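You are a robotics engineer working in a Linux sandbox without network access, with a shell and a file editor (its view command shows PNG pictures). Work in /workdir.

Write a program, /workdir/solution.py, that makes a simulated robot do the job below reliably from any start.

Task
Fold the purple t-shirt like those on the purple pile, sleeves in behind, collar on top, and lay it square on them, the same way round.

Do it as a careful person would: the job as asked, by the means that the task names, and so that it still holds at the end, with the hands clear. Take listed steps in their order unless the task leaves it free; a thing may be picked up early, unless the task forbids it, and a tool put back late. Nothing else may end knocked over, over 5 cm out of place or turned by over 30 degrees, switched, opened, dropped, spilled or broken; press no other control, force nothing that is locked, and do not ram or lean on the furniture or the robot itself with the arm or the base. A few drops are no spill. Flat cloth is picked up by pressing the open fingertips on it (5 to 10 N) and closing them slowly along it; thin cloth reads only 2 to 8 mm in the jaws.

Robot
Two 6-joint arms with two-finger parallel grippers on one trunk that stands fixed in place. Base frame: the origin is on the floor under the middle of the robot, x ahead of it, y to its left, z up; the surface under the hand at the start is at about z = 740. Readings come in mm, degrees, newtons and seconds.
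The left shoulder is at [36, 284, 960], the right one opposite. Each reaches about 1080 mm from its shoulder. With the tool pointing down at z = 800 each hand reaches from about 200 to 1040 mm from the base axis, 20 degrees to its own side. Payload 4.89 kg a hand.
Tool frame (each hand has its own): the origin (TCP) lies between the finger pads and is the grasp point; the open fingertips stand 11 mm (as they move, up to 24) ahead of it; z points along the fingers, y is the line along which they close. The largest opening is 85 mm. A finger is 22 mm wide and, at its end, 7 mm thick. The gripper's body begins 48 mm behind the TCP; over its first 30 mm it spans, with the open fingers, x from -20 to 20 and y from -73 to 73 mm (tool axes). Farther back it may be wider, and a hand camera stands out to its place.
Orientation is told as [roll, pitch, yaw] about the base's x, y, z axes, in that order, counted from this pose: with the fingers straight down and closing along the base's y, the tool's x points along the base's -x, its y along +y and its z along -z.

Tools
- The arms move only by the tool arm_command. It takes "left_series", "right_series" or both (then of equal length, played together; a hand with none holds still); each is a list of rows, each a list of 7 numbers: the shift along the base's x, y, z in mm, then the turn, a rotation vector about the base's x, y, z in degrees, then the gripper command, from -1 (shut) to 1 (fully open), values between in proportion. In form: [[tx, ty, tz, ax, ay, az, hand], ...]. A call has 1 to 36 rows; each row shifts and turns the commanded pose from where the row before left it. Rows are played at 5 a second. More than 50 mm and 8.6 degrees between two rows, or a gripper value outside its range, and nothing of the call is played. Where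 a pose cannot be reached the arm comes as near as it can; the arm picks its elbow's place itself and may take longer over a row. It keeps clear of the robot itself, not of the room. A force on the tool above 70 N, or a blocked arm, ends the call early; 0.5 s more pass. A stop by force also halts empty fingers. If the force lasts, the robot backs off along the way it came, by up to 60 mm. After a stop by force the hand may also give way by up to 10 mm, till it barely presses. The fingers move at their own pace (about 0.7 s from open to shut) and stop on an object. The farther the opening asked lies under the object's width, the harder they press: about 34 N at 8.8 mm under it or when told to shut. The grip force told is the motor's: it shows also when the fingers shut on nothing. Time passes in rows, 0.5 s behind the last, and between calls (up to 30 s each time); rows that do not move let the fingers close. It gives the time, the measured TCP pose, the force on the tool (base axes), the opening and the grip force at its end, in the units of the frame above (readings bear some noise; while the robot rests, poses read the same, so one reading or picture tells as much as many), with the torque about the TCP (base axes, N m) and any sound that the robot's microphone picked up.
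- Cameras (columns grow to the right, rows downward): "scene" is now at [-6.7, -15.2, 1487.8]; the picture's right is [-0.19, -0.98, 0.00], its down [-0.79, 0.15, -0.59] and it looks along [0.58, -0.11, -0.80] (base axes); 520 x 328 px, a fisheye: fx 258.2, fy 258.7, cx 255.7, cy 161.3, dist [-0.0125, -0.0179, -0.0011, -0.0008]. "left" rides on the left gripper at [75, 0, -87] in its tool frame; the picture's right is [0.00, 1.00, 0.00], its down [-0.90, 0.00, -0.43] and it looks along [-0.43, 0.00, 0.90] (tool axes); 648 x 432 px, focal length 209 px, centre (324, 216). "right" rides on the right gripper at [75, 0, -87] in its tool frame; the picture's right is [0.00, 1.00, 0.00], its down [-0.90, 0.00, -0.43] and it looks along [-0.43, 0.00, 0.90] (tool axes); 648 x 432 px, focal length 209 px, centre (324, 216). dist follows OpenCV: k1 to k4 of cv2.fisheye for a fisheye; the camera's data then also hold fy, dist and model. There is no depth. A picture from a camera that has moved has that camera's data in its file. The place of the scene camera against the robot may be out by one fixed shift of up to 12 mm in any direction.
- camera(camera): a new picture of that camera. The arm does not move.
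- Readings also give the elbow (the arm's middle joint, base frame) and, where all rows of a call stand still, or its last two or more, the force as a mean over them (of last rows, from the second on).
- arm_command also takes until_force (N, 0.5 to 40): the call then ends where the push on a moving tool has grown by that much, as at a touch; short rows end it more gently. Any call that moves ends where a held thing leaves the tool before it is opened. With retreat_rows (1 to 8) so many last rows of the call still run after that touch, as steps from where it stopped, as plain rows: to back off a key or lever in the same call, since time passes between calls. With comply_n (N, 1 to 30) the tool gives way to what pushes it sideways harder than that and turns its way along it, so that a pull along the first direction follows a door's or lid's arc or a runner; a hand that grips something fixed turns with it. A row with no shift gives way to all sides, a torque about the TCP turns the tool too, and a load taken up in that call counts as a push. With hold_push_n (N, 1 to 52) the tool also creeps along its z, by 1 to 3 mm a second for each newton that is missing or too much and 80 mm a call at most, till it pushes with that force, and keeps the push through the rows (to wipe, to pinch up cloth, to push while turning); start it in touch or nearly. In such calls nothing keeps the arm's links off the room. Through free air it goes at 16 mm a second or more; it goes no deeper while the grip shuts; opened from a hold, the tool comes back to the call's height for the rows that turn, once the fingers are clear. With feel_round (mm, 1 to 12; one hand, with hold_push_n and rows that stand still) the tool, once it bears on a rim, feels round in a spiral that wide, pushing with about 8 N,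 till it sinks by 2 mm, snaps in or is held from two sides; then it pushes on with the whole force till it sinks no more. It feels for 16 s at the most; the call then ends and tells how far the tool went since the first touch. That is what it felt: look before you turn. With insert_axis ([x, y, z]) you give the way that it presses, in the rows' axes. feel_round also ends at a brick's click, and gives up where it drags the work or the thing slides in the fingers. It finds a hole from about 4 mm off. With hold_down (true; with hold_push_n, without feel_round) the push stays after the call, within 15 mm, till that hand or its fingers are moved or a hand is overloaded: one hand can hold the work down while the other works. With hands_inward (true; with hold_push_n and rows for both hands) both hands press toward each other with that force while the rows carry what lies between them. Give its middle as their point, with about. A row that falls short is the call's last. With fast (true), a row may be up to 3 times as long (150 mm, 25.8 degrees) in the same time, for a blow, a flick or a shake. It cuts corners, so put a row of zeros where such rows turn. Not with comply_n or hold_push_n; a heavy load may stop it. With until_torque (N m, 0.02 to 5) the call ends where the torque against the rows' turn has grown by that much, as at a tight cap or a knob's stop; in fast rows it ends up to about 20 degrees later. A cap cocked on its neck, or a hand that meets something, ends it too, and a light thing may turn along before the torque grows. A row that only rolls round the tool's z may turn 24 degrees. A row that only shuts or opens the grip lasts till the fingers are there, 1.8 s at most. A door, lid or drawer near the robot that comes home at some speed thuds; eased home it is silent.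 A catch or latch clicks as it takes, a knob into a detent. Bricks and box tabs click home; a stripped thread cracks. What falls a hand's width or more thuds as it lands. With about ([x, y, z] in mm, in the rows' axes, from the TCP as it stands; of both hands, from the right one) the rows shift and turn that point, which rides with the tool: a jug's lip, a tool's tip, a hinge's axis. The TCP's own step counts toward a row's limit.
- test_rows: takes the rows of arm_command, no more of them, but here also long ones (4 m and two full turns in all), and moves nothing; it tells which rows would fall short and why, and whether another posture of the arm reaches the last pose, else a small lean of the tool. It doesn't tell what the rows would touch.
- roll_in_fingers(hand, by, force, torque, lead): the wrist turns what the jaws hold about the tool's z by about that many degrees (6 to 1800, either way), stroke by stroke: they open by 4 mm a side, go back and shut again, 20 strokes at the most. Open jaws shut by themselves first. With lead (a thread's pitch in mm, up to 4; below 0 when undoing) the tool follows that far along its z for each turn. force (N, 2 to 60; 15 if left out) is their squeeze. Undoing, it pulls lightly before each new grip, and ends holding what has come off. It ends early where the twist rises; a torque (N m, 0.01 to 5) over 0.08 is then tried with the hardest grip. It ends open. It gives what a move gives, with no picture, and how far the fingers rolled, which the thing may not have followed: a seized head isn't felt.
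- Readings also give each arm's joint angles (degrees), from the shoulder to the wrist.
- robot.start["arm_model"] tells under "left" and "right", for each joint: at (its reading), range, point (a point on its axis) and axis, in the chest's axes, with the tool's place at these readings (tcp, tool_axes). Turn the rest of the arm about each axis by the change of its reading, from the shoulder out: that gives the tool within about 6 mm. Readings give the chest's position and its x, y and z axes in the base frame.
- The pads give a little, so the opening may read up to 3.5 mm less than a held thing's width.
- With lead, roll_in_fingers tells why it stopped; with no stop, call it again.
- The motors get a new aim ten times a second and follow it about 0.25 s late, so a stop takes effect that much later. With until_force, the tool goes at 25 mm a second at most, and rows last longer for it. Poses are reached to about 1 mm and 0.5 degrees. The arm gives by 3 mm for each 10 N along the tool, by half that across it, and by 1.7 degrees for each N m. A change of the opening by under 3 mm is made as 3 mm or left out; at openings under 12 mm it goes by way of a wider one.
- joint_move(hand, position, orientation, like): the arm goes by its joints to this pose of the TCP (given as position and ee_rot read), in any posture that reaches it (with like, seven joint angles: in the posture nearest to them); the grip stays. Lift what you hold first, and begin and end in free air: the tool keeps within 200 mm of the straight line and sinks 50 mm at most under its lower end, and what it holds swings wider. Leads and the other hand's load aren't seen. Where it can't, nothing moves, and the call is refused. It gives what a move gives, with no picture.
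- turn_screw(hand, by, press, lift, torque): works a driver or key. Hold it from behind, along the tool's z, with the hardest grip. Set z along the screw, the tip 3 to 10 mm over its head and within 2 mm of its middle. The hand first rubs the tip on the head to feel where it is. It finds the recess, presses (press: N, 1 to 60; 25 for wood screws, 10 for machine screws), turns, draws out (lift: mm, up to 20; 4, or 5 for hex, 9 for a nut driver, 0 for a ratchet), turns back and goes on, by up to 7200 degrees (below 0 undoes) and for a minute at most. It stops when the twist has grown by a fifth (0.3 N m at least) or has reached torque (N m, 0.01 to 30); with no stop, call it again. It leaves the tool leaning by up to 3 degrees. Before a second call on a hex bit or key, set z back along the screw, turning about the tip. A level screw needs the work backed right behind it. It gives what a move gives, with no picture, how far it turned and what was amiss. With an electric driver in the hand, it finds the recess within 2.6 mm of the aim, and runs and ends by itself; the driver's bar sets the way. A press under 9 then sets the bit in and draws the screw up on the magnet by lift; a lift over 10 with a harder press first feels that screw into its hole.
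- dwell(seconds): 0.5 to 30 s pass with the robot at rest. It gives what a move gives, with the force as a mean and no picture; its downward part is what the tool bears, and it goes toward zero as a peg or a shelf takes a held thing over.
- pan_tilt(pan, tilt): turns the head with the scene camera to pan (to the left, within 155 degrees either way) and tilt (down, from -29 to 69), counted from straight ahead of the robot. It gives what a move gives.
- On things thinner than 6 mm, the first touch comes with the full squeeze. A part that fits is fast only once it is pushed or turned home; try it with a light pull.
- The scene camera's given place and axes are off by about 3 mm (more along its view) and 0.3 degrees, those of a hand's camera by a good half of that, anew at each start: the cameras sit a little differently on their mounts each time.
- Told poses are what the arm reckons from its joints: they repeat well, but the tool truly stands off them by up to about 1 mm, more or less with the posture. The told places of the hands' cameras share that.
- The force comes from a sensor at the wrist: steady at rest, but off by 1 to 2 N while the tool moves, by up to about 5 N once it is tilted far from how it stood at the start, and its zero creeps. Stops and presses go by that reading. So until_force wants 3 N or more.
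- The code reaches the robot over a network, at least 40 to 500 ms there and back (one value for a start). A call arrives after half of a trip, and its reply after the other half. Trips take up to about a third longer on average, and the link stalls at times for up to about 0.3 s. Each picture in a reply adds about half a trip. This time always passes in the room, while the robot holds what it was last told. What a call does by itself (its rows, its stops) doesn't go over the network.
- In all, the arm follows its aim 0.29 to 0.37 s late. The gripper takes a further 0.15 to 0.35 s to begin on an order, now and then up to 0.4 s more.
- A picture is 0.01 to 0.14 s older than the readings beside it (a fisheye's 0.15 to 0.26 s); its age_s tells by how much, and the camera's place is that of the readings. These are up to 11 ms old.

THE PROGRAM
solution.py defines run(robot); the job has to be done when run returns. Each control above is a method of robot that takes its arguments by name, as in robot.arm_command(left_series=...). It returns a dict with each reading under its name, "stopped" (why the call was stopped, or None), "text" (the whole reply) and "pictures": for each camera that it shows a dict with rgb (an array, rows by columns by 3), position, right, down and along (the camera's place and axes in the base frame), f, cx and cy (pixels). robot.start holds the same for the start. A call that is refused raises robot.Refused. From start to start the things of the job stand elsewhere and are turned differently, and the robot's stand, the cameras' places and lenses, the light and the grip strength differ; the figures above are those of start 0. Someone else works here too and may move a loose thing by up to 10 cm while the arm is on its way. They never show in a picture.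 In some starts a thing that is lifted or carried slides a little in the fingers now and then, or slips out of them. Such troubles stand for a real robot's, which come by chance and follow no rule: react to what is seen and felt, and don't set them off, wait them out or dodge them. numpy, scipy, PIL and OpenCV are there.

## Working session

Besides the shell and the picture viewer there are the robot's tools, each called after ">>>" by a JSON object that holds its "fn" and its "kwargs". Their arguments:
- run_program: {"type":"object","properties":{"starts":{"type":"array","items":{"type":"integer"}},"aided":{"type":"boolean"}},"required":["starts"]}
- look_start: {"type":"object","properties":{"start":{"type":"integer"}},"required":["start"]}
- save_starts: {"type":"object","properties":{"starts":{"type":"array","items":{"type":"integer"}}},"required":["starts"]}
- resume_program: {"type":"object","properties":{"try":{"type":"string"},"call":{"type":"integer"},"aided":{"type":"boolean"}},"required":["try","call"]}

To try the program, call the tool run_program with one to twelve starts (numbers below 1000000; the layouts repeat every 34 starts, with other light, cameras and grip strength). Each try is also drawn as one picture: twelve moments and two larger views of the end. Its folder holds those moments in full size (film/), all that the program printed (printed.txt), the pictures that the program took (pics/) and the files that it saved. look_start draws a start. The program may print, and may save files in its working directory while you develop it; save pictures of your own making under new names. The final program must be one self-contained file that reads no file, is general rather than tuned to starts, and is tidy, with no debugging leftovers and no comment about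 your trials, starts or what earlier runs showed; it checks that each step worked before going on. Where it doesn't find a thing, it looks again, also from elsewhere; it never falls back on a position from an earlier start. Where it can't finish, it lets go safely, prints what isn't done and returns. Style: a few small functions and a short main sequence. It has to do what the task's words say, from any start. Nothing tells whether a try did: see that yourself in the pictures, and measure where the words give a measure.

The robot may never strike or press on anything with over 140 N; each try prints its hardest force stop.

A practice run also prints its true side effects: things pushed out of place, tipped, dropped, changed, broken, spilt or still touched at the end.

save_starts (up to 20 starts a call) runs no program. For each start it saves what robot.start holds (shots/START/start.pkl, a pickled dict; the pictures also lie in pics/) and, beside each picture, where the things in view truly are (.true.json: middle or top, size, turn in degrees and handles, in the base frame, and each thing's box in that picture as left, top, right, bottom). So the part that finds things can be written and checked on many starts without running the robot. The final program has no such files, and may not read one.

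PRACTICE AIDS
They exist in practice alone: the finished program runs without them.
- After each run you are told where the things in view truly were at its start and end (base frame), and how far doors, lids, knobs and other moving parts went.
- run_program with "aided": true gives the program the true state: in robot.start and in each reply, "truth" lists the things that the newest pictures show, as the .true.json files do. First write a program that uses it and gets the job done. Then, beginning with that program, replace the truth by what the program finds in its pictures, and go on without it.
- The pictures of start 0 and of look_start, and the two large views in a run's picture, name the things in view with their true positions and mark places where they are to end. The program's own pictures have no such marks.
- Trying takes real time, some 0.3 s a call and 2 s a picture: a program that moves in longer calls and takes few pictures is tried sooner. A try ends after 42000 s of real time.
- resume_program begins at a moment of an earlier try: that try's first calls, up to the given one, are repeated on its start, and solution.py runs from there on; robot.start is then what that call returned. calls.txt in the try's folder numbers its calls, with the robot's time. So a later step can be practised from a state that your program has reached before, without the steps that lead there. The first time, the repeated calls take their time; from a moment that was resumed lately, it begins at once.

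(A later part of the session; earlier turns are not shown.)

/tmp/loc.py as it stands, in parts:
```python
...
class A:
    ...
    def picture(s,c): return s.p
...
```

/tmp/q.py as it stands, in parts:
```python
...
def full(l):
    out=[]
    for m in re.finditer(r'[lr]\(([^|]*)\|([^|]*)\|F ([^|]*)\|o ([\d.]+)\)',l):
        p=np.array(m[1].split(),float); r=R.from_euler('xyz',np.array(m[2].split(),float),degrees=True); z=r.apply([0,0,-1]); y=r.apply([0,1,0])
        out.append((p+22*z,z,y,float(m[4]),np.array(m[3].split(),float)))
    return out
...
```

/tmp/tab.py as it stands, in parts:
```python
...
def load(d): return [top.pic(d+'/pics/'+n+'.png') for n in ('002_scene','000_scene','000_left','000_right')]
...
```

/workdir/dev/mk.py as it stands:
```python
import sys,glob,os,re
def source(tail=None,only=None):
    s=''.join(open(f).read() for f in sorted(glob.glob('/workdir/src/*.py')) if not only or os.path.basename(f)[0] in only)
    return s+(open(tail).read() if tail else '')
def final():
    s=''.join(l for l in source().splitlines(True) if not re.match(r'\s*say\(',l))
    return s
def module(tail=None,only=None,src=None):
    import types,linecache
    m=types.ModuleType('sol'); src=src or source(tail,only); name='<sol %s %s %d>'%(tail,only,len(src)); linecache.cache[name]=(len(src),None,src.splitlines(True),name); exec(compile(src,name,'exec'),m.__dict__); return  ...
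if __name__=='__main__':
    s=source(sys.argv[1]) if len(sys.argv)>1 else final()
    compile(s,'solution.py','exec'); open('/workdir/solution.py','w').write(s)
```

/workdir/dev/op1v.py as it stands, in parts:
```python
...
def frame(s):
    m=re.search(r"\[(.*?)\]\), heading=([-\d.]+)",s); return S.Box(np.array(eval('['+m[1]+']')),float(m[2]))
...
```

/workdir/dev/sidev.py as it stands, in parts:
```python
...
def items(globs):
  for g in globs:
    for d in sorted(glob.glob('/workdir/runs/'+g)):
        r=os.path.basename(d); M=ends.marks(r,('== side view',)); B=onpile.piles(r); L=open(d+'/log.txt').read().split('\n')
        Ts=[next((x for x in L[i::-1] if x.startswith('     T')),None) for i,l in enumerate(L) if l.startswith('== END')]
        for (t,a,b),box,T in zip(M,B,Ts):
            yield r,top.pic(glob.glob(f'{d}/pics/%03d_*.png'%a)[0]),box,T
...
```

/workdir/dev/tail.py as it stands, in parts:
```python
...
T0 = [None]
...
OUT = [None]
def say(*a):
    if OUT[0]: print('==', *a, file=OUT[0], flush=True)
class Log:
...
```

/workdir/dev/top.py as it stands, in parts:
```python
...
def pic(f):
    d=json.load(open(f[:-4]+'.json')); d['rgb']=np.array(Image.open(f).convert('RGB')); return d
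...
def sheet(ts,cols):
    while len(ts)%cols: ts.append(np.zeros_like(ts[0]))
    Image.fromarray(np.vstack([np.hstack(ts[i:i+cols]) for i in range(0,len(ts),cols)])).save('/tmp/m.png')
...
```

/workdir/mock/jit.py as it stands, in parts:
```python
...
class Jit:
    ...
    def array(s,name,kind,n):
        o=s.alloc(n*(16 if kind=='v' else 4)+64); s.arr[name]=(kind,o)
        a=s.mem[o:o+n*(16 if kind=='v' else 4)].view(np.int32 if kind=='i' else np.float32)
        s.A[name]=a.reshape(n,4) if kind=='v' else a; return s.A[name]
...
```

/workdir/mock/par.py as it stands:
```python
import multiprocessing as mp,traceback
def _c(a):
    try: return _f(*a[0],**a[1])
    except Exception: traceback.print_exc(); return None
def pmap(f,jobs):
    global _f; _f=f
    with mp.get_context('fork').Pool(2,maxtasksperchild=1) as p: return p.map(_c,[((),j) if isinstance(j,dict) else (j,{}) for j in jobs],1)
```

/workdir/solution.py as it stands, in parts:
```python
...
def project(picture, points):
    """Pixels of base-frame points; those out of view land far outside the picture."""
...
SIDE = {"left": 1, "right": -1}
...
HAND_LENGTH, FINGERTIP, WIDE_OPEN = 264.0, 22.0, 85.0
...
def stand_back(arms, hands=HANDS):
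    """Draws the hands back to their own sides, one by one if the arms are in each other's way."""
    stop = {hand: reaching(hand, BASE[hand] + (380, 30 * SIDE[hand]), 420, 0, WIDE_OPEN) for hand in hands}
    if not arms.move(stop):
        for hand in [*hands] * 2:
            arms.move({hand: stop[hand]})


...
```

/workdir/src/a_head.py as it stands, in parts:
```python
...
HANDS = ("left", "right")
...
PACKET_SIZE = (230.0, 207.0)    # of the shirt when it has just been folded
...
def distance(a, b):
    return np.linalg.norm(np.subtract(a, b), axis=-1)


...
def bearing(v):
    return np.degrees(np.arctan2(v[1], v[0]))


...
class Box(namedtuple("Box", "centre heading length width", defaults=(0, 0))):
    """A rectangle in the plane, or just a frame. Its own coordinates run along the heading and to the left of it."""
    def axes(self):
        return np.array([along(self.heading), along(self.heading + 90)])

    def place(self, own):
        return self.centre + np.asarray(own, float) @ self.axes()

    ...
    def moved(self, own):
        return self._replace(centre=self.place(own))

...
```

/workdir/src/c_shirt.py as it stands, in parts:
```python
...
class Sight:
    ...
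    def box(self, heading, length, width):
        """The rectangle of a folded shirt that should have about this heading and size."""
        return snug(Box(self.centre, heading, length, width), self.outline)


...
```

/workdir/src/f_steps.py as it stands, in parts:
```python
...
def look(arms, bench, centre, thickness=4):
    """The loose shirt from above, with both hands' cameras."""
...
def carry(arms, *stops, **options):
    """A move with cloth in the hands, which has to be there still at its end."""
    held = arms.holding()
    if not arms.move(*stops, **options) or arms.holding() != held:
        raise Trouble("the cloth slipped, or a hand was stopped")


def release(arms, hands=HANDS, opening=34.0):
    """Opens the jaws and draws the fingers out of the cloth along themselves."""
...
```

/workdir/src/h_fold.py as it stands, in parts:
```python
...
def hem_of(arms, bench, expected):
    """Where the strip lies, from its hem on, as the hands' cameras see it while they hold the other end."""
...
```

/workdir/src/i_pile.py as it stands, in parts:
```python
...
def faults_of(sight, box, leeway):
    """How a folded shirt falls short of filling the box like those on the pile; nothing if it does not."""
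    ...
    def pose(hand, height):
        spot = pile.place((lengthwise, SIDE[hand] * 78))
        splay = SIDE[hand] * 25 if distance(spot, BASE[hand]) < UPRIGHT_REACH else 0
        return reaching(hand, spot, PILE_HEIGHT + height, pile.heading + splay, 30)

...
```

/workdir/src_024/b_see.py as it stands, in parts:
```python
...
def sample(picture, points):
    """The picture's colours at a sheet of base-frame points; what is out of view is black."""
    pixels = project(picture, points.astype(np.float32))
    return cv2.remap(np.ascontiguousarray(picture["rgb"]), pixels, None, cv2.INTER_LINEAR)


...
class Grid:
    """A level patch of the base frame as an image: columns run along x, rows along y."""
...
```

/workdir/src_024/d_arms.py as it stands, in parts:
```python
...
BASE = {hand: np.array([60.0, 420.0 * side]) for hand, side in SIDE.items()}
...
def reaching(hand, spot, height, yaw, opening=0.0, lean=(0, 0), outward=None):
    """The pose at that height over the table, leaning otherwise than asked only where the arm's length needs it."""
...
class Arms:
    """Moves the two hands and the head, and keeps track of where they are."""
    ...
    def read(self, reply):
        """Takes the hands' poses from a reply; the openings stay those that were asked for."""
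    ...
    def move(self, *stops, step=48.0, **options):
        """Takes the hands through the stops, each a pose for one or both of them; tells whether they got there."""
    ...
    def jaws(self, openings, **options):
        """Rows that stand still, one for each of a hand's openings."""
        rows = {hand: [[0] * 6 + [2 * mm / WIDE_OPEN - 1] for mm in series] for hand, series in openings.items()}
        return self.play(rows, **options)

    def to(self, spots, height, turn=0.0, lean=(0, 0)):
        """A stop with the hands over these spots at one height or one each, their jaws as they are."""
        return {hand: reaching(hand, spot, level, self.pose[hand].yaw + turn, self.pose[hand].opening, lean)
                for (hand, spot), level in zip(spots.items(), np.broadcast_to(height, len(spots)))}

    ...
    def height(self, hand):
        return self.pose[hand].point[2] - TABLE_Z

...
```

```bash
cd /workdir; cp -r src src_025
cat > dev/e7.py <<'EOF'

exec(open('/workdir/dev/tail.py').read().split('run_plain = run')[0]) if 0 else None
EOF
python3 - <<'EOF'
t=open('/workdir/dev/tail.py').read().split('run_plain = run')[0]
t+='''
X = dict(open=24, out=40, up=2, step=20, low=20)
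def landing(arms):
    for h in HANDS: arms.pose[h] = arms.pose[h]._replace(opening=0.0)
    l, r = arms.spots().values(); heading = bearing(l - r) + 90; fold = 224
    slid = Box((l + r) / 2, heading).moved((-fold, 0)); b = distance(l, r) / 2
    bench = type('B', (), dict(pile=Box(np.array([441., -491.]), -37, 215, 200), table=Box(slid.centre, 0, 2000, 2000)))
    hem = hem_of(arms, bench, slid); held = {'left': (428, -b), 'right': (428, b)}
    def stop(frame, part, height, lean=0):
        spots = {hand: frame.place((fold + part * (a - fold), b)) for hand, (a, b) in held.items()}
        return arms.to(spots, height, 0, lean * frame.axes()[0])
    carry(arms, stop(hem, -0.6, 90, 15), stop(hem, -0.92, 50, 25), stop(hem, -1, X['low'], 25), step=40)
    say('lean', [arms.pose[h].lean @ hem.axes()[0] for h in HANDS], 'reach', [distance(arms.pose[h].point[:2], BASE[h]) for h in HANDS])
    for h in HANDS: arms.picture(h)
    return bench, hem
def judge(arms, bench, hem):
    sight = look(arms, bench, hem.place((115, 0)), 14); packet = sight.box(hem.heading + 180, *PACKET_SIZE)
    print(X, packet, faults_of(sight, packet, 1)); say('packet', packet)
    return sight, packet
def run(robot):
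    OUT[0] = open('log.txt', 'w'); np.set_printoptions(suppress=True, precision=1, linewidth=200, legacy='1.25'); T0[0] = time.time()
    arms = Arms(Log(robot)); bench, hem = landing(arms)
    arms.jaws({h: [X['open']] for h in HANDS})
    for h in HANDS: arms.picture(h)
    if X['out']:
        arms.move({h: reaching(h, p.point[:2] - X['out'] * hem.axes()[0], arms.height(h) + X['up'], p.yaw, p.opening, p.lean) for h, p in arms.pose.items()}, step=X['step'])
    release(arms, opening=X['open'])
    judge(arms, bench, hem)
'''
open('/workdir/dev/e7.py','w').write(t)
EOF
python3 dev/mk.py dev/e7.py; python3 - <<'EOF'
import sys; sys.path[:0]=['/workdir','/workdir/dev','/workdir/mock']
import json,numpy as np,solution as S
for n in (85,86,87,88):
    import glob
    f=glob.glob('/workdir/runs/025_start406/pics/%03d_*.json'%n)
    if f: d=json.load(open(f[0])); print(f[0][-16:],np.round(d['position']),np.round(d['along'],2))
EOF
sed -n 1,60p mock/full.py; cat /tmp/smoke.py
```

```text
from world import *
from par import pmap
import time,os,io,re
def heap(W,seed):
    f='/tmp/heap_%d.npy'%seed; c=W.c
    if not os.path.exists(f):
        r=np.random.RandomState(seed); c.flat((5000,5000),r.uniform(0,360),r.choice([-1,1])); c.run(.2); A=c.A; k=r.randint(len(c.tri)); p=c.X[c.tri[k]].mean(0)
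        A['AI'][:3]=c.tri[k]; A['AW'][0]=(1/3,1/3,1/3,.3); c.j.set(na=1); ph=r.rand()*6
        path=[p+(0,0,z) for z in np.arange(0,600,7)]; path+=[path[-1]]*30; path+=[p+(45*np.sin(z/55+ph)*min(1,(600-z)/99),45*np.cos(z/55+ph)*min(1,(600-z)/99),z) for z in np.arange(600,40,-4)]
        for a,b in zip(path,path[1:]): A['A0'][0,:3]=a; A['A1'][0,:3]=b; c.run(.02)
        c.j.set(na=0); c.run(1); np.save(f,c.X.copy()); print('heap',seed,c.cross())
    X=np.load(f); X[:,:2]-=(X[:,:2].min(0)+X[:,:2].max(0))/2; X[:,:2]+=W.tee['centre'][:2]
    while W.pile.outside(X).min()<25: X[:,:2]+=W.pile.axes()[1]*10
    c.put(X); c.run(0.3)
def one(n,seed,V={},flat=None,**kw):
    S=mk.module('/workdir/dev/tail.py'); S.V.update(V); S.OUT[0]=open('/tmp/mock_%d_%d.txt'%(n,seed),'w'); np.set_printoptions(suppress=True,precision=1,linewidth=200)
    W=World(n,seed,**kw); ims=[]
    if flat==1:
        r=np.random.RandomState(seed); B=S.Bench(W.table,W.pile); h=r.uniform(0,360)
        _,F=B.best([h],lambda h,at:10*B.cover(at,(-230,230),(-250,250))+S.strain('left',at(0,0),900)+S.strain('right',at(0,0),1000)); flat=(F.centre,h,r.choice([1,-1]))
    if flat: W.c.flat(*flat); W.c.run(0.3)
    else: heap(W,seed)
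    W.begin(); look=S.look
    def spy(*a,**k):
        r=look(*a,**k); ims.append(W.top(half=330,res=2.6)); return r
    S.look=spy; t=time.time(); S.run_plain(S.Log(W)); ims.append(W.top(W.pile.centre,200,400/253))
    print(n,seed,'t=%.0f real=%.0f'%(W.t,time.time()-t),W.notes,W.neat() if W.pile.outside(W.c.X.mean(0))<0 else None,flush=True); return ims
def show(R,n=8):
    R=[r or [] for r in R]; cv2.imwrite('/tmp/m.png',mont(sum([(r[:n-1]+r[n-1:][-1:]+[np.zeros((9,9,3),np.uint8)]*n)[:n] for r in R],[]),n))
if __name__=='__main__':
    show(pmap(one,[tuple(map(int,a.split(':'))) for a in sys.argv[1:]]))
import sys;sys.path.insert(0,'/workdir/mock')
from full import *
def go(n):
    src=mk.final().replace('raise Trouble(','print(').replace('raise Missed(','print(')
    S=mk.module(src=src)
    W=World(n,1); B=S.Bench(W.table,W.pile)
    _,F=B.best([170],lambda h,at:10*B.cover(at,(-230,230),(-250,250))+S.strain('left',at(0,0),900)+S.strain('right',at(0,0),1000)); W.c.flat(F.centre,170,1); W.c.run(.3)
    W.begin(); arms=S.Arms(W); b=S.survey(arms); s=S.look(arms,b,S.fetch(arms,b))
    line=S.fold_line(b,s,s.fit(),1,0); p=S.fold_first_side(arms,b,*line)
    try: print(S.finish_and_stack(arms,b,p,line[0]))
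    except S.GiveUp as e: print(e)
    S.report(arms,S.Trouble('x')); print(S.fetch(arms,b))
    print(n,W.t,W.notes)
pmap(go,[(0,),(2,)])
```

>>> {"fn": "resume_program", "kwargs": {"try": "025_start406", "call": 63, "aided": true}}

```text
start 406: the program ran to its end; ended at 194 s after 14 calls; force stops 0; side effects: none; picture: runs/027_start406/film.png
truly, at the start (base frame, mm): purple t-shirt middle [707.0, -307.0, 766.0], its own corners (two of the hem, then the upper outer ends) [[657.0, -220.0, 742.0], [695.0, -381.0, 742.0], [721.0, -374.0, 756.0], [728.0, -231.0, 741.0]], the middle of its top edge [764.0, -418.0, 748.0], 20% lying open; folded purple t-shirt middle [453.0, -485.0, 771.0], turned -128.0 degrees; folded purple t-shirt middle [468.0, -486.0, 750.0], turned -131.0 degrees
truly, at the end (base frame, mm): purple t-shirt middle [785.0, -168.0, 754.0], its own corners (two of the hem, then the upper outer ends) [[881.0, -237.0, 745.0], [749.0, -303.0, 752.0], [815.0, -179.0, 745.0], [771.0, -200.0, 756.0]], the middle of its top edge [839.0, -258.0, 759.0], 29% lying open
{'open': 24, 'out': 40, 'up': 2, 'step': 20, 'low': 20} Box(centre=array([ 783.1, -164.3]), heading=306.35432337334396, length=219.95000655991427, width=227.74315330833238) ['its collar is out of place', 'a part sticks out']
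```

```bash
cd /workdir; cut -c1-260 runs/027_start406/log.txt; ls runs/027_start406/pics runs/027_start406/film; cat > /tmp/e7v.py <<'EOF'
import sys,glob; sys.path[:0]=['/workdir/dev','/workdir']
import top,numpy as np,cv2,solution as S
ts=[]
for r in sys.argv[1:]:
    F=sorted(glob.glob('/workdir/runs/%s*/pics/*_left.png'%r))+sorted(glob.glob('/workdir/runs/%s*/pics/*_right.png'%r))
    for f in F:
        p=top.pic(f)
        if p['position'][2]>1150:
            g=S.Grid((0,0),160,320/392); P=np.dstack([S.Box(np.array([783,-164.]),306).place(g.points),np.full(g.points.shape[:2],754)]); v=np.ascontiguousarray(S.sample(p,P).transpose(1,0,2)[::-1,::-1][:392,:392])
        else: v=np.ascontiguousarray(p['rgb'][40:,128:520])
        cv2.putText(v,r+' '+f[-13:-4],(3,14),0,0.5,(0,0,0),2); ts.append(v)
top.sheet(ts,len(F)//2)
EOF
rm -f /tmp/m.png; python3 /tmp/e7v.py 027
```

```text
#0 start t=179.9 real=0 l(734 4 871|-0 -0 -167|F -0 -0 -0|o 4.8) r(616 -105 872|1 0 73|F 1 1 -0|o 4.4) 
     T 853 -195 744 | 737 -284 749 | 708 -67 791 | 656 -81 789 N 655 -27 849 {'centre': [696.0, -84.0, 771.0], 'corners': [[711.0, 53.0, 766.0], [563.0, -100.0, 746.0], [740.0, -291.0, 756.0], [892.0, -148.0, 746.0]], 'top_z': 877.0, 'lies_open': 0.34}
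     P [([453.0, -485.0, 771.0], -38.0), ([468.0, -486.0, 750.0], -41.0)]
#1 camera left
#2 camera right
== hem [ 0. 12.] 204 1
#3 arm_co  t=183.0 real=75 l(859 -152 782|10 17 -166|F -1 -2 0|o 5.2) r(752 -267 781|22 -13 70|F 1 2 2|o 4.4) 
     T 865 -211 746 | 750 -295 752 | 794 -165 745 | 753 -191 757 N 791 -189 778 {'centre': [762.0, -157.0, 753.0], 'corners': [[608.0, -164.0, 748.0], [746.0, -297.0, 753.0], [904.0, -161.0, 742.0], [783.0, -5.0, 763.0]], 'top_z': 797.0, 'lies_open': 0.27}
== lean [-16.43536072399701, 25.13324808574005] reach [989.6573012636092, 704.4365162800348]
#4 camera left
#5 camera right
#6 arm_co  t=185.1 real=128 l(859 -152 781|10 16 -166|F 0 -2 -1|o 24.1) r(752 -266 780|22 -13 70|F 0 0 1|o 24.4) 
     T 866 -211 745 | 744 -294 753 | 794 -163 745 | 753 -189 756 N 809 -219 779 {'centre': [762.0, -155.0, 754.0], 'corners': [[607.0, -160.0, 758.0], [751.0, -295.0, 744.0], [904.0, -159.0, 742.0], [781.0, -3.0, 761.0]], 'top_z': 805.0, 'lies_open': 0.27}
#7 camera left
#8 camera right
#9 arm_co  t=187.1 real=171 l(882 -180 781|20 24 -163|F 0 -1 -1|o 24.1) r(777 -297 782|22 -13 70|F 0 1 0|o 24.4) 
     T 881 -237 745 | 753 -302 751 | 815 -179 745 | 771 -200 756 N 831 -250 770 {'centre': [785.0, -168.0, 754.0], 'corners': [[629.0, -151.0, 750.0], [745.0, -304.0, 755.0], [926.0, -189.0, 742.0], [824.0, -19.0, 762.0]], 'top_z': 791.0, 'lies_open': 0.28}
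#10 arm_co  t=188.1 real=188 l(882 -179 781|20 24 -163|F -0 -1 -1|o 24.1) r(777 -297 782|22 -13 70|F 0 1 -0|o 24.4) 
     T 882 -237 745 | 753 -302 752 | 816 -179 745 | 772 -200 756 N 831 -250 770 {'centre': [786.0, -168.0, 754.0], 'corners': [[630.0, -151.0, 750.0], [745.0, -304.0, 755.0], [926.0, -190.0, 742.0], [825.0, -19.0, 762.0]], 'top_z': 791.0, 'lies_open': 0.28}
#11 arm_co  t=190.0 real=207 l(867 -171 893|18 20 -164|F 0 -2 -2|o 24.1) r(781 -301 896|-0 0 73|F 0 -1 -1|o 24.4) 
     T 881 -237 745 | 749 -303 752 | 815 -179 745 | 771 -200 756 N 839 -258 759 {'centre': [785.0, -168.0, 754.0], 'corners': [[629.0, -151.0, 749.0], [770.0, -315.0, 767.0], [925.0, -190.0, 742.0], [824.0, -18.0, 762.0]], 'top_z': 795.0, 'lies_open': 0.29}
#12 arm_co  t=193.3 real=209 l(740 -5 1191|8 -3 -90|F 0 -1 -0|o 85.2) r(743 -266 1192|0 0 90|F 0 -0 -0|o 85.2) 
#13 camera left
#14 camera right
== faults: moon [-25.  20.] turn -4 out 19 creases 0.025
== packet Box(centre=array([ 783.1, -164.3]), heading=306.35432337334396, length=219.95000655991427, width=227.74315330833238)
runs/027_start406/film:
00_0s.png
01_24s.png
02_40s.png
03_55s.png
04_73s.png
05_85s.png
06_105s.png
07_118s.png
08_136s.png
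09_157s.png
10_175s.png
11_194s.png

runs/027_start406/pics:
085_right.json
085_right.png
086_left.json
086_left.png
087_right.json
087_right.png
089_left.json
089_left.png
090_right.json
090_right.png
093_left.json
093_left.png
094_right.json
094_right.png
099_left.json
099_left.png
100_right.json
100_right.png
```

View /tmp/m.png

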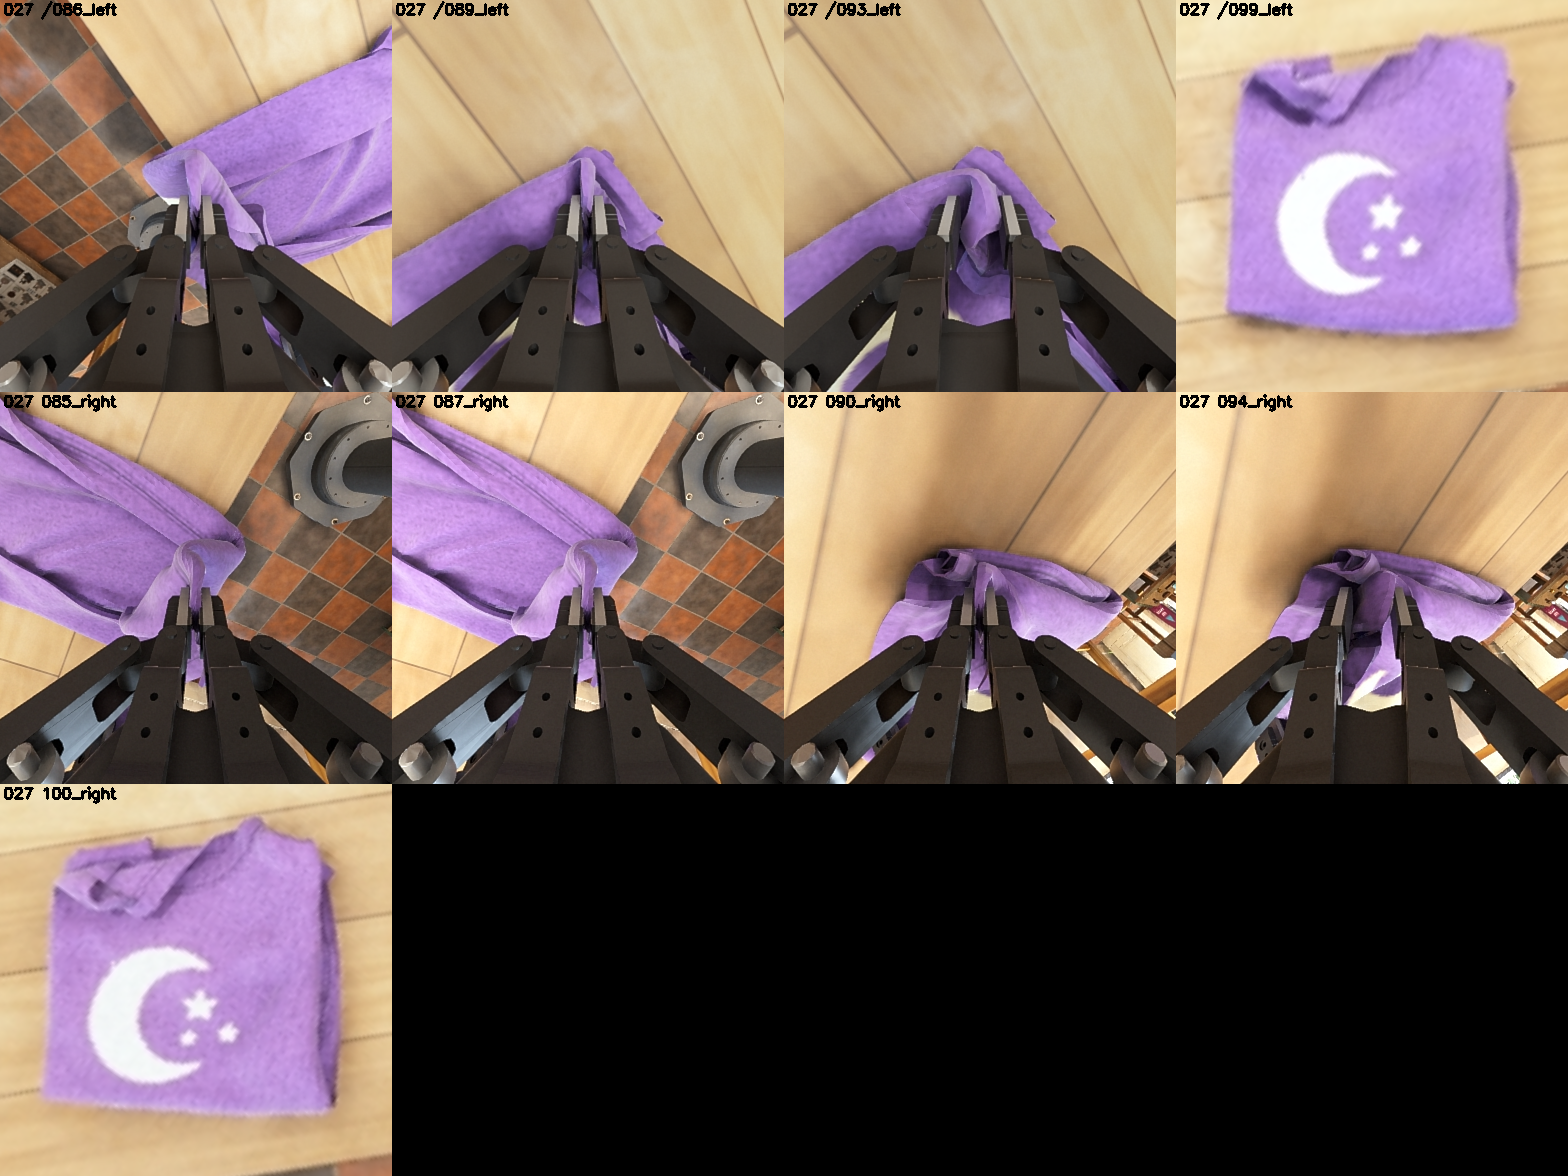

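```bash
cd /workdir; python3 - <<'EOF'
t=open('/workdir/dev/e7.py').read()
t=t.replace("X = dict(open=24, out=40, up=2, step=20, low=20)","X = dict(open=24, out=0, up=2, step=20, low=20, turn=(40, 60, 60))")
t=t.replace("def stop(frame, part, height, lean=0):","def stop(frame, part, height, lean=0, turn=0):")
t=t.replace("return arms.to(spots, height, 0, lean * frame.axes()[0])","return {h: arms.to({h: spots[h]}, height, SIDE[h] * turn, lean * frame.axes()[0])[h] for h in HANDS}")
t=t.replace("stop(hem, -0.6, 90, 15), stop(hem, -0.92, 50, 25), stop(hem, -1, X['low'], 25)","stop(hem, -0.6, 90, 15, X['turn'][0]), stop(hem, -0.92, 50, 25, X['turn'][1]), stop(hem, -1, X['low'], 25, X['turn'][2])")
t=t.replace("""    arms.jaws({h: [X['open']] for h in HANDS})
    for h in HANDS: arms.picture(h)
    if X['out']:
""","""    if X['out']:
        arms.jaws({h: [X['open']] for h in HANDS})
""")
open('/workdir/dev/e7.py','w').write(t)
EOF
python3 dev/mk.py dev/e7.py; tail -12 solution.py
```

```text
def judge(arms, bench, hem):
    sight = look(arms, bench, hem.place((115, 0)), 14); packet = sight.box(hem.heading + 180, *PACKET_SIZE)
    print(X, packet, faults_of(sight, packet, 1)); say('packet', packet)
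    return sight, packet
def run(robot):
    OUT[0] = open('log.txt', 'w'); np.set_printoptions(suppress=True, precision=1, linewidth=200, legacy='1.25'); T0[0] = time.time()
    arms = Arms(Log(robot)); bench, hem = landing(arms)
    if X['out']:
        arms.jaws({h: [X['open']] for h in HANDS})
        arms.move({h: reaching(h, p.point[:2] - X['out'] * hem.axes()[0], arms.height(h) + X['up'], p.yaw, p.opening, p.lean) for h, p in arms.pose.items()}, step=X['step'])
    release(arms, opening=X['open'])
    judge(arms, bench, hem)
```

>>> {"fn": "resume_program", "kwargs": {"try": "025_start406", "call": 63, "aided": true}}

```text
start 406: the program ran to its end; ended at 191 s after 10 calls; force stops 0; side effects: none; picture: runs/028_start406/film.png
truly, at the start (base frame, mm): purple t-shirt middle [707.0, -307.0, 766.0], its own corners (two of the hem, then the upper outer ends) [[657.0, -220.0, 742.0], [695.0, -381.0, 742.0], [721.0, -374.0, 756.0], [728.0, -231.0, 741.0]], the middle of its top edge [764.0, -418.0, 748.0], 20% lying open; folded purple t-shirt middle [453.0, -485.0, 771.0], turned -128.0 degrees; folded purple t-shirt middle [468.0, -486.0, 750.0], turned -131.0 degrees
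truly, at the end (base frame, mm): purple t-shirt middle [755.0, -150.0, 754.0], its own corners (two of the hem, then the upper outer ends) [[865.0, -209.0, 744.0], [743.0, -297.0, 752.0], [767.0, -155.0, 750.0], [754.0, -180.0, 760.0]], the middle of its top edge [829.0, -230.0, 746.0], 29% lying open
{'open': 24, 'out': 0, 'up': 2, 'step': 20, 'low': 20, 'turn': (40, 60, 60)} Box(centre=array([ 755.4, -149. ]), heading=313.57819937894556, length=224.22003491985902, width=229.0178172716948) []
```

```bash
cd /workdir; cut -c1-260 runs/028_start406/log.txt; cat > /tmp/e7v.py <<'EOF'
import sys,glob; sys.path[:0]=['/workdir/dev','/workdir']
import top,numpy as np,cv2,solution as S
ts=[]
for r in sys.argv[1:]:
    F=sorted(glob.glob('/workdir/runs/%s*/pics/*t.png'%r))[-4:]
    for f in F:
        p=top.pic(f)
        if p['position'][2]>1150:
            g=S.Grid((0,0),160,320/392); P=np.dstack([S.Box(np.array([765,-155.]),310).place(g.points),np.full(g.points.shape[:2],754)]); v=np.ascontiguousarray(S.sample(p,P).transpose(1,0,2)[::-1,::-1][:392,:392])
        else: v=np.ascontiguousarray(p['rgb'][40:,128:520])
        cv2.putText(v,r+' '+f[-13:-4],(3,14),0,0.5,(0,0,0),2); ts.append(v)
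top.sheet(ts,4)
EOF
rm -f /tmp/m.png; python3 /tmp/e7v.py 028
```

```text
#0 start t=179.9 real=0 l(734 4 871|-0 -0 -167|F -0 -0 -0|o 4.8) r(616 -105 872|1 0 73|F 1 1 -0|o 4.4) 
     T 853 -195 744 | 737 -284 749 | 708 -67 791 | 656 -81 789 N 655 -27 849 {'centre': [696.0, -84.0, 771.0], 'corners': [[711.0, 53.0, 766.0], [563.0, -100.0, 746.0], [740.0, -291.0, 756.0], [892.0, -148.0, 746.0]], 'top_z': 877.0, 'lies_open': 0.34}
     P [([453.0, -485.0, 771.0], -38.0), ([468.0, -486.0, 750.0], -41.0)]
#1 camera left
#2 camera right
== hem [-0. 12.] 204 1
#3 arm_co  t=183.8 real=90 l(860 -152 781|19 0 -107|F 0 -0 -0|o 4.8) r(752 -268 780|22 12 15|F 0 1 1|o 4.4) 
     T 865 -210 745 | 743 -296 752 | 768 -155 750 | 756 -182 760 N 827 -231 755 {'centre': [755.0, -151.0, 753.0], 'corners': [[598.0, -155.0, 752.0], [738.0, -299.0, 757.0], [902.0, -146.0, 741.0], [773.0, 4.0, 753.0]], 'top_z': 785.0, 'lies_open': 0.29}
== lean [-16.3099768959964, 24.95530687890556] reach [989.9640014921797, 703.8653238380704]
#4 camera left
#5 camera right
#6 arm_co  t=185.9 real=140 l(859 -152 781|19 -0 -107|F 1 -1 -1|o 23.7) r(752 -267 780|22 12 15|F -0 1 1|o 24.4) 
     T 864 -209 745 | 742 -297 751 | 767 -155 750 | 754 -180 760 N 828 -230 747 {'centre': [754.0, -150.0, 753.0], 'corners': [[598.0, -155.0, 751.0], [739.0, -302.0, 754.0], [900.0, -158.0, 742.0], [772.0, 4.0, 753.0]], 'top_z': 787.0, 'lies_open': 0.29}
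#7 arm_co  t=187.7 real=172 l(849 -147 893|19 -3 -108|F 0 -1 -2|o 24.1) r(755 -272 894|0 0 13|F 0 -1 0|o 24.4) 
     T 865 -209 744 | 743 -297 752 | 767 -155 750 | 754 -180 760 N 829 -230 746 {'centre': [755.0, -150.0, 754.0], 'corners': [[598.0, -155.0, 751.0], [738.0, -301.0, 756.0], [900.0, -157.0, 742.0], [772.0, 4.0, 753.0]], 'top_z': 785.0, 'lies_open': 0.29}
#8 arm_co  t=190.5 real=175 l(741 -5 1192|8 -3 -90|F 0 -1 -1|o 85.2) r(744 -266 1191|-0 -0 90|F -0 -0 -1|o 85.2) 
#9 camera left
#10 camera right
== faults: moon [-38.  18.] turn -5 out 6 creases 0.012
== packet Box(centre=array([ 755.4, -149. ]), heading=313.57819937894556, length=224.22003491985902, width=229.0178172716948)
```

View /tmp/m.png

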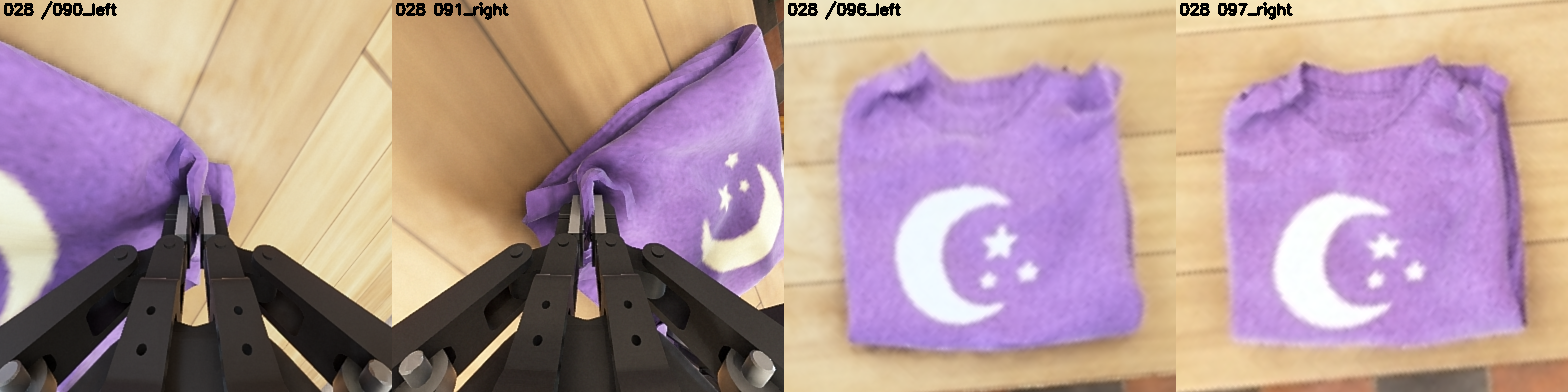

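```bash
cd /workdir
sed -i "s/turn=(40, 60, 60))/turn=(45, 45, 40))/" dev/e7.py; python3 dev/mk.py dev/e7.py; grep -n "^X = " solution.py
```

```text
1530:X = dict(open=24, out=0, up=2, step=20, low=20, turn=(45, 45, 40))
```

>>> {"fn": "resume_program", "kwargs": {"try": "025_start406", "call": 63, "aided": true}}

```text
start 406: the program ran to its end; ended at 191 s after 10 calls; force stops 0; side effects: none; picture: runs/029_start406/film.png
truly, at the start (base frame, mm): purple t-shirt middle [707.0, -307.0, 766.0], its own corners (two of the hem, then the upper outer ends) [[657.0, -220.0, 742.0], [695.0, -381.0, 742.0], [721.0, -374.0, 756.0], [728.0, -231.0, 741.0]], the middle of its top edge [764.0, -418.0, 748.0], 20% lying open; folded purple t-shirt middle [453.0, -485.0, 771.0], turned -128.0 degrees; folded purple t-shirt middle [468.0, -486.0, 750.0], turned -131.0 degrees
truly, at the end (base frame, mm): purple t-shirt middle [755.0, -151.0, 754.0], its own corners (two of the hem, then the upper outer ends) [[863.0, -209.0, 743.0], [744.0, -297.0, 751.0], [763.0, -152.0, 749.0], [753.0, -179.0, 760.0]], the middle of its top edge [825.0, -229.0, 747.0], 29% lying open
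{'open': 24, 'out': 0, 'up': 2, 'step': 20, 'low': 20, 'turn': (45, 45, 40)} Box(centre=array([ 755.4, -150.1]), heading=313.7226031552975, length=220.9991153248778, width=229.81421502196346) ['its collar is out of place']
```

```bash
cd /workdir; r=$(ls -d runs/0*_start406 | tail -1); cut -c1-260 $r/log.txt | tail -14; rm -f /tmp/m.png; python3 /tmp/e7v.py 028 $(basename $r | cut -c1-3)
```

```text
#3 arm_co  t=183.5 real=83 l(860 -152 781|18 6 -126|F -0 -1 0|o 4.8) r(752 -268 780|25 3 34|F -0 1 1|o 4.4) 
     T 863 -210 745 | 745 -295 752 | 764 -152 749 | 754 -181 761 N 824 -229 755 {'centre': [756.0, -152.0, 753.0], 'corners': [[598.0, -157.0, 755.0], [740.0, -299.0, 755.0], [902.0, -148.0, 741.0], [774.0, 2.0, 756.0]], 'top_z': 785.0, 'lies_open': 0.29}
== lean [-16.508235013996174, 24.917021377281827] reach [990.4274220002745, 704.045428861942]
#4 camera left
#5 camera right
#6 arm_co  t=185.6 real=129 l(860 -152 781|18 6 -126|F 0 -1 -0|o 24.1) r(752 -267 780|25 4 34|F 0 1 0|o 24.4) 
     T 863 -209 745 | 743 -297 750 | 763 -152 749 | 753 -179 760 N 825 -229 747 {'centre': [755.0, -151.0, 753.0], 'corners': [[598.0, -156.0, 753.0], [741.0, -302.0, 756.0], [901.0, -148.0, 745.0], [774.0, 2.0, 755.0]], 'top_z': 788.0, 'lies_open': 0.29}
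#7 arm_co  t=187.4 real=164 l(849 -147 893|19 3 -127|F 0 -1 -2|o 24.1) r(755 -272 894|0 -0 33|F 0 -1 -1|o 24.4) 
     T 863 -209 743 | 744 -297 751 | 763 -152 749 | 753 -179 760 N 825 -229 747 {'centre': [755.0, -151.0, 754.0], 'corners': [[598.0, -156.0, 753.0], [739.0, -302.0, 756.0], [901.0, -148.0, 746.0], [774.0, 2.0, 755.0]], 'top_z': 788.0, 'lies_open': 0.29}
#8 arm_co  t=189.8 real=166 l(741 -5 1193|7 -3 -90|F 0 -0 -0|o 85.2) r(743 -265 1192|0 0 90|F 0 -1 -1|o 85.2) 
#9 camera left
#10 camera right
== faults: moon [-34.  18.] turn -5 out 4 creases 0.051
== packet Box(centre=array([ 755.4, -150.1]), heading=313.7226031552975, length=220.9991153248778, width=229.81421502196346)
```

View /tmp/m.png

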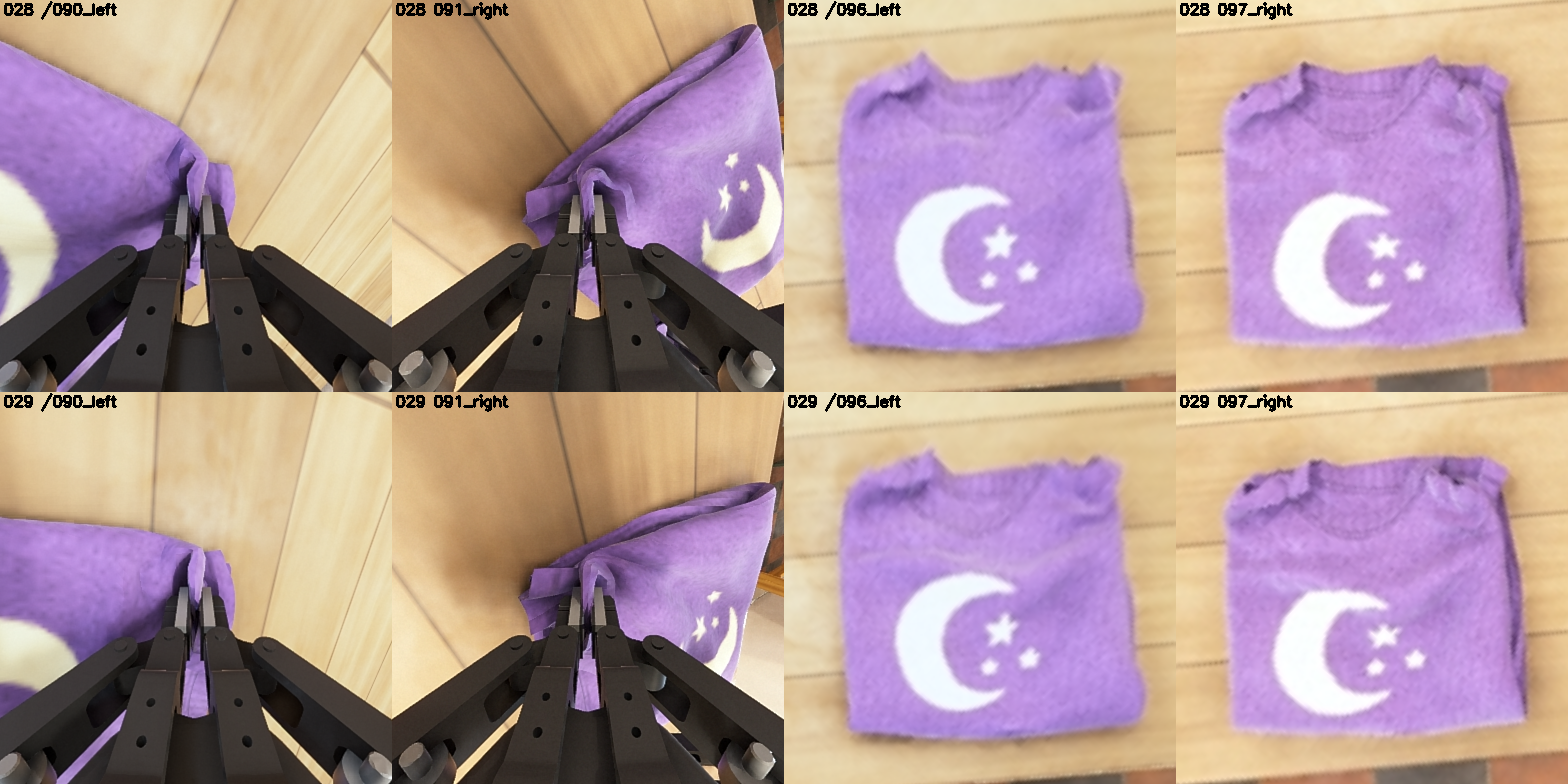

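```bash
cd /workdir; python3 - <<'EOF'
t=open('/workdir/dev/e7.py').read()
t=t.replace("X = dict(open=24, out=0, up=2, step=20, low=20, turn=(45, 45, 40))","X = dict(open=48, out=0, up=2, step=20, low=20, turn=(40, 60, 60), far=10)")
t=t.replace("held = {'left': (428, -b), 'right': (428, b)}","held = {'left': (428 + X['far'], -b), 'right': (428 + X['far'], b)}")
t=t.replace("    for h in HANDS: arms.picture(h)\n    return bench, hem","    return bench, hem")
t=t.replace("    judge(arms, bench, hem)\n","    sight, packet = judge(arms, bench, hem)\n    stand_back(arms, ['left']); arms.move({'right': reaching('right', packet.place((0, -20)), 170, packet.heading + 180 + 90, WIDE_OPEN)}); arms.picture('right')\n")
open('/workdir/dev/e7.py','w').write(t)
EOF
python3 dev/mk.py dev/e7.py; tail -8 solution.py; cat > /tmp/e7v.py <<'EOF'
import sys,glob; sys.path[:0]=['/workdir/dev','/workdir']
import top,numpy as np,cv2,solution as S
ts=[]
for r in sys.argv[1:]:
    F=sorted(glob.glob('/workdir/runs/%s*/pics/*t.png'%r))[-3:]
    for f in F:
        p=top.pic(f)
        g=S.Grid((0,0),150,300/326); P=np.dstack([S.Box(np.array([765,-155.]),312).place(g.points),np.full(g.points.shape[:2],757)]); v=np.ascontiguousarray(cv2.remap(p['rgb'],S.project(p,P.astype(np.float32)),None,cv2.INTER_CUBIC).transpose(1,0,2)[::-1,::-1][:326,:326])
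        cv2.putText(v,r+' '+f[-13:-4],(3,14),0,0.5,(0,0,0),2); ts.append(v)
top.sheet(ts,6 if len(ts)>3 else 3)
EOF
```

```text
    OUT[0] = open('log.txt', 'w'); np.set_printoptions(suppress=True, precision=1, linewidth=200, legacy='1.25'); T0[0] = time.time()
    arms = Arms(Log(robot)); bench, hem = landing(arms)
    if X['out']:
        arms.jaws({h: [X['open']] for h in HANDS})
        arms.move({h: reaching(h, p.point[:2] - X['out'] * hem.axes()[0], arms.height(h) + X['up'], p.yaw, p.opening, p.lean) for h, p in arms.pose.items()}, step=X['step'])
    release(arms, opening=X['open'])
    sight, packet = judge(arms, bench, hem)
    stand_back(arms, ['left']); arms.move({'right': reaching('right', packet.place((0, -20)), 170, packet.heading + 180 + 90, WIDE_OPEN)}); arms.picture('right')
```

>>> {"fn": "resume_program", "kwargs": {"try": "025_start406", "call": 63, "aided": true}}

```text
start 406: the program ran to its end; ended at 198 s after 11 calls; force stops 0; side effects: none; picture: runs/030_start406/film.png
truly, at the start (base frame, mm): purple t-shirt middle [707.0, -307.0, 766.0], its own corners (two of the hem, then the upper outer ends) [[657.0, -220.0, 742.0], [695.0, -381.0, 742.0], [721.0, -374.0, 756.0], [728.0, -231.0, 741.0]], the middle of its top edge [764.0, -418.0, 748.0], 20% lying open; folded purple t-shirt middle [453.0, -485.0, 771.0], turned -128.0 degrees; folded purple t-shirt middle [468.0, -486.0, 750.0], turned -131.0 degrees
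truly, at the end (base frame, mm): purple t-shirt middle [754.0, -153.0, 754.0], its own corners (two of the hem, then the upper outer ends) [[860.0, -207.0, 743.0], [744.0, -299.0, 747.0], [761.0, -163.0, 745.0], [755.0, -185.0, 761.0]], the middle of its top edge [831.0, -234.0, 744.0], 29% lying open
{'open': 48, 'out': 0, 'up': 2, 'step': 20, 'low': 20, 'turn': (40, 60, 60), 'far': 10} Box(centre=array([ 754.1, -151.3]), heading=314.27101582395693, length=225.23606404247496, width=227.90274160537368) ['its collar is out of place']
```

```bash
cd /workdir; grep '== faults' runs/030_start406/log.txt; sed -i "s/^X = dict.*/X = dict(open=24, out=0, up=2, step=20, low=42, turn=(40, 60, 60), far=10)/" dev/e7.py; python3 dev/mk.py dev/e7.py
```

```text
== faults: moon [-35.  17.] turn -3 out 9 creases 0.013
```

>>> {"fn": "resume_program", "kwargs": {"try": "025_start406", "call": 63, "aided": true}}

```text
start 406: the program ran to its end; ended at 197 s after 11 calls; force stops 0; side effects: none; picture: runs/031_start406/film.png
truly, at the start (base frame, mm): purple t-shirt middle [707.0, -307.0, 766.0], its own corners (two of the hem, then the upper outer ends) [[657.0, -220.0, 742.0], [695.0, -381.0, 742.0], [721.0, -374.0, 756.0], [728.0, -231.0, 741.0]], the middle of its top edge [764.0, -418.0, 748.0], 20% lying open; folded purple t-shirt middle [453.0, -485.0, 771.0], turned -128.0 degrees; folded purple t-shirt middle [468.0, -486.0, 750.0], turned -131.0 degrees
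truly, at the end (base frame, mm): purple t-shirt middle [763.0, -159.0, 754.0], its own corners (two of the hem, then the upper outer ends) [[865.0, -216.0, 743.0], [749.0, -300.0, 751.0], [771.0, -169.0, 746.0], [763.0, -191.0, 759.0]], the middle of its top edge [836.0, -241.0, 744.0], 29% lying open
{'open': 24, 'out': 0, 'up': 2, 'step': 20, 'low': 42, 'turn': (40, 60, 60), 'far': 10} Box(centre=array([ 763.5, -157.1]), heading=312.5386600952552, length=224.1225473868225, width=229.62647596645903) ['its collar is out of place']
```

```bash
cd /workdir; grep '== faults' runs/031_start406/log.txt; rm -f /tmp/m.png; python3 /tmp/e7v.py 030 031
```

```text
== faults: moon [-35.  18.] turn -4 out 12 creases 0.009
```

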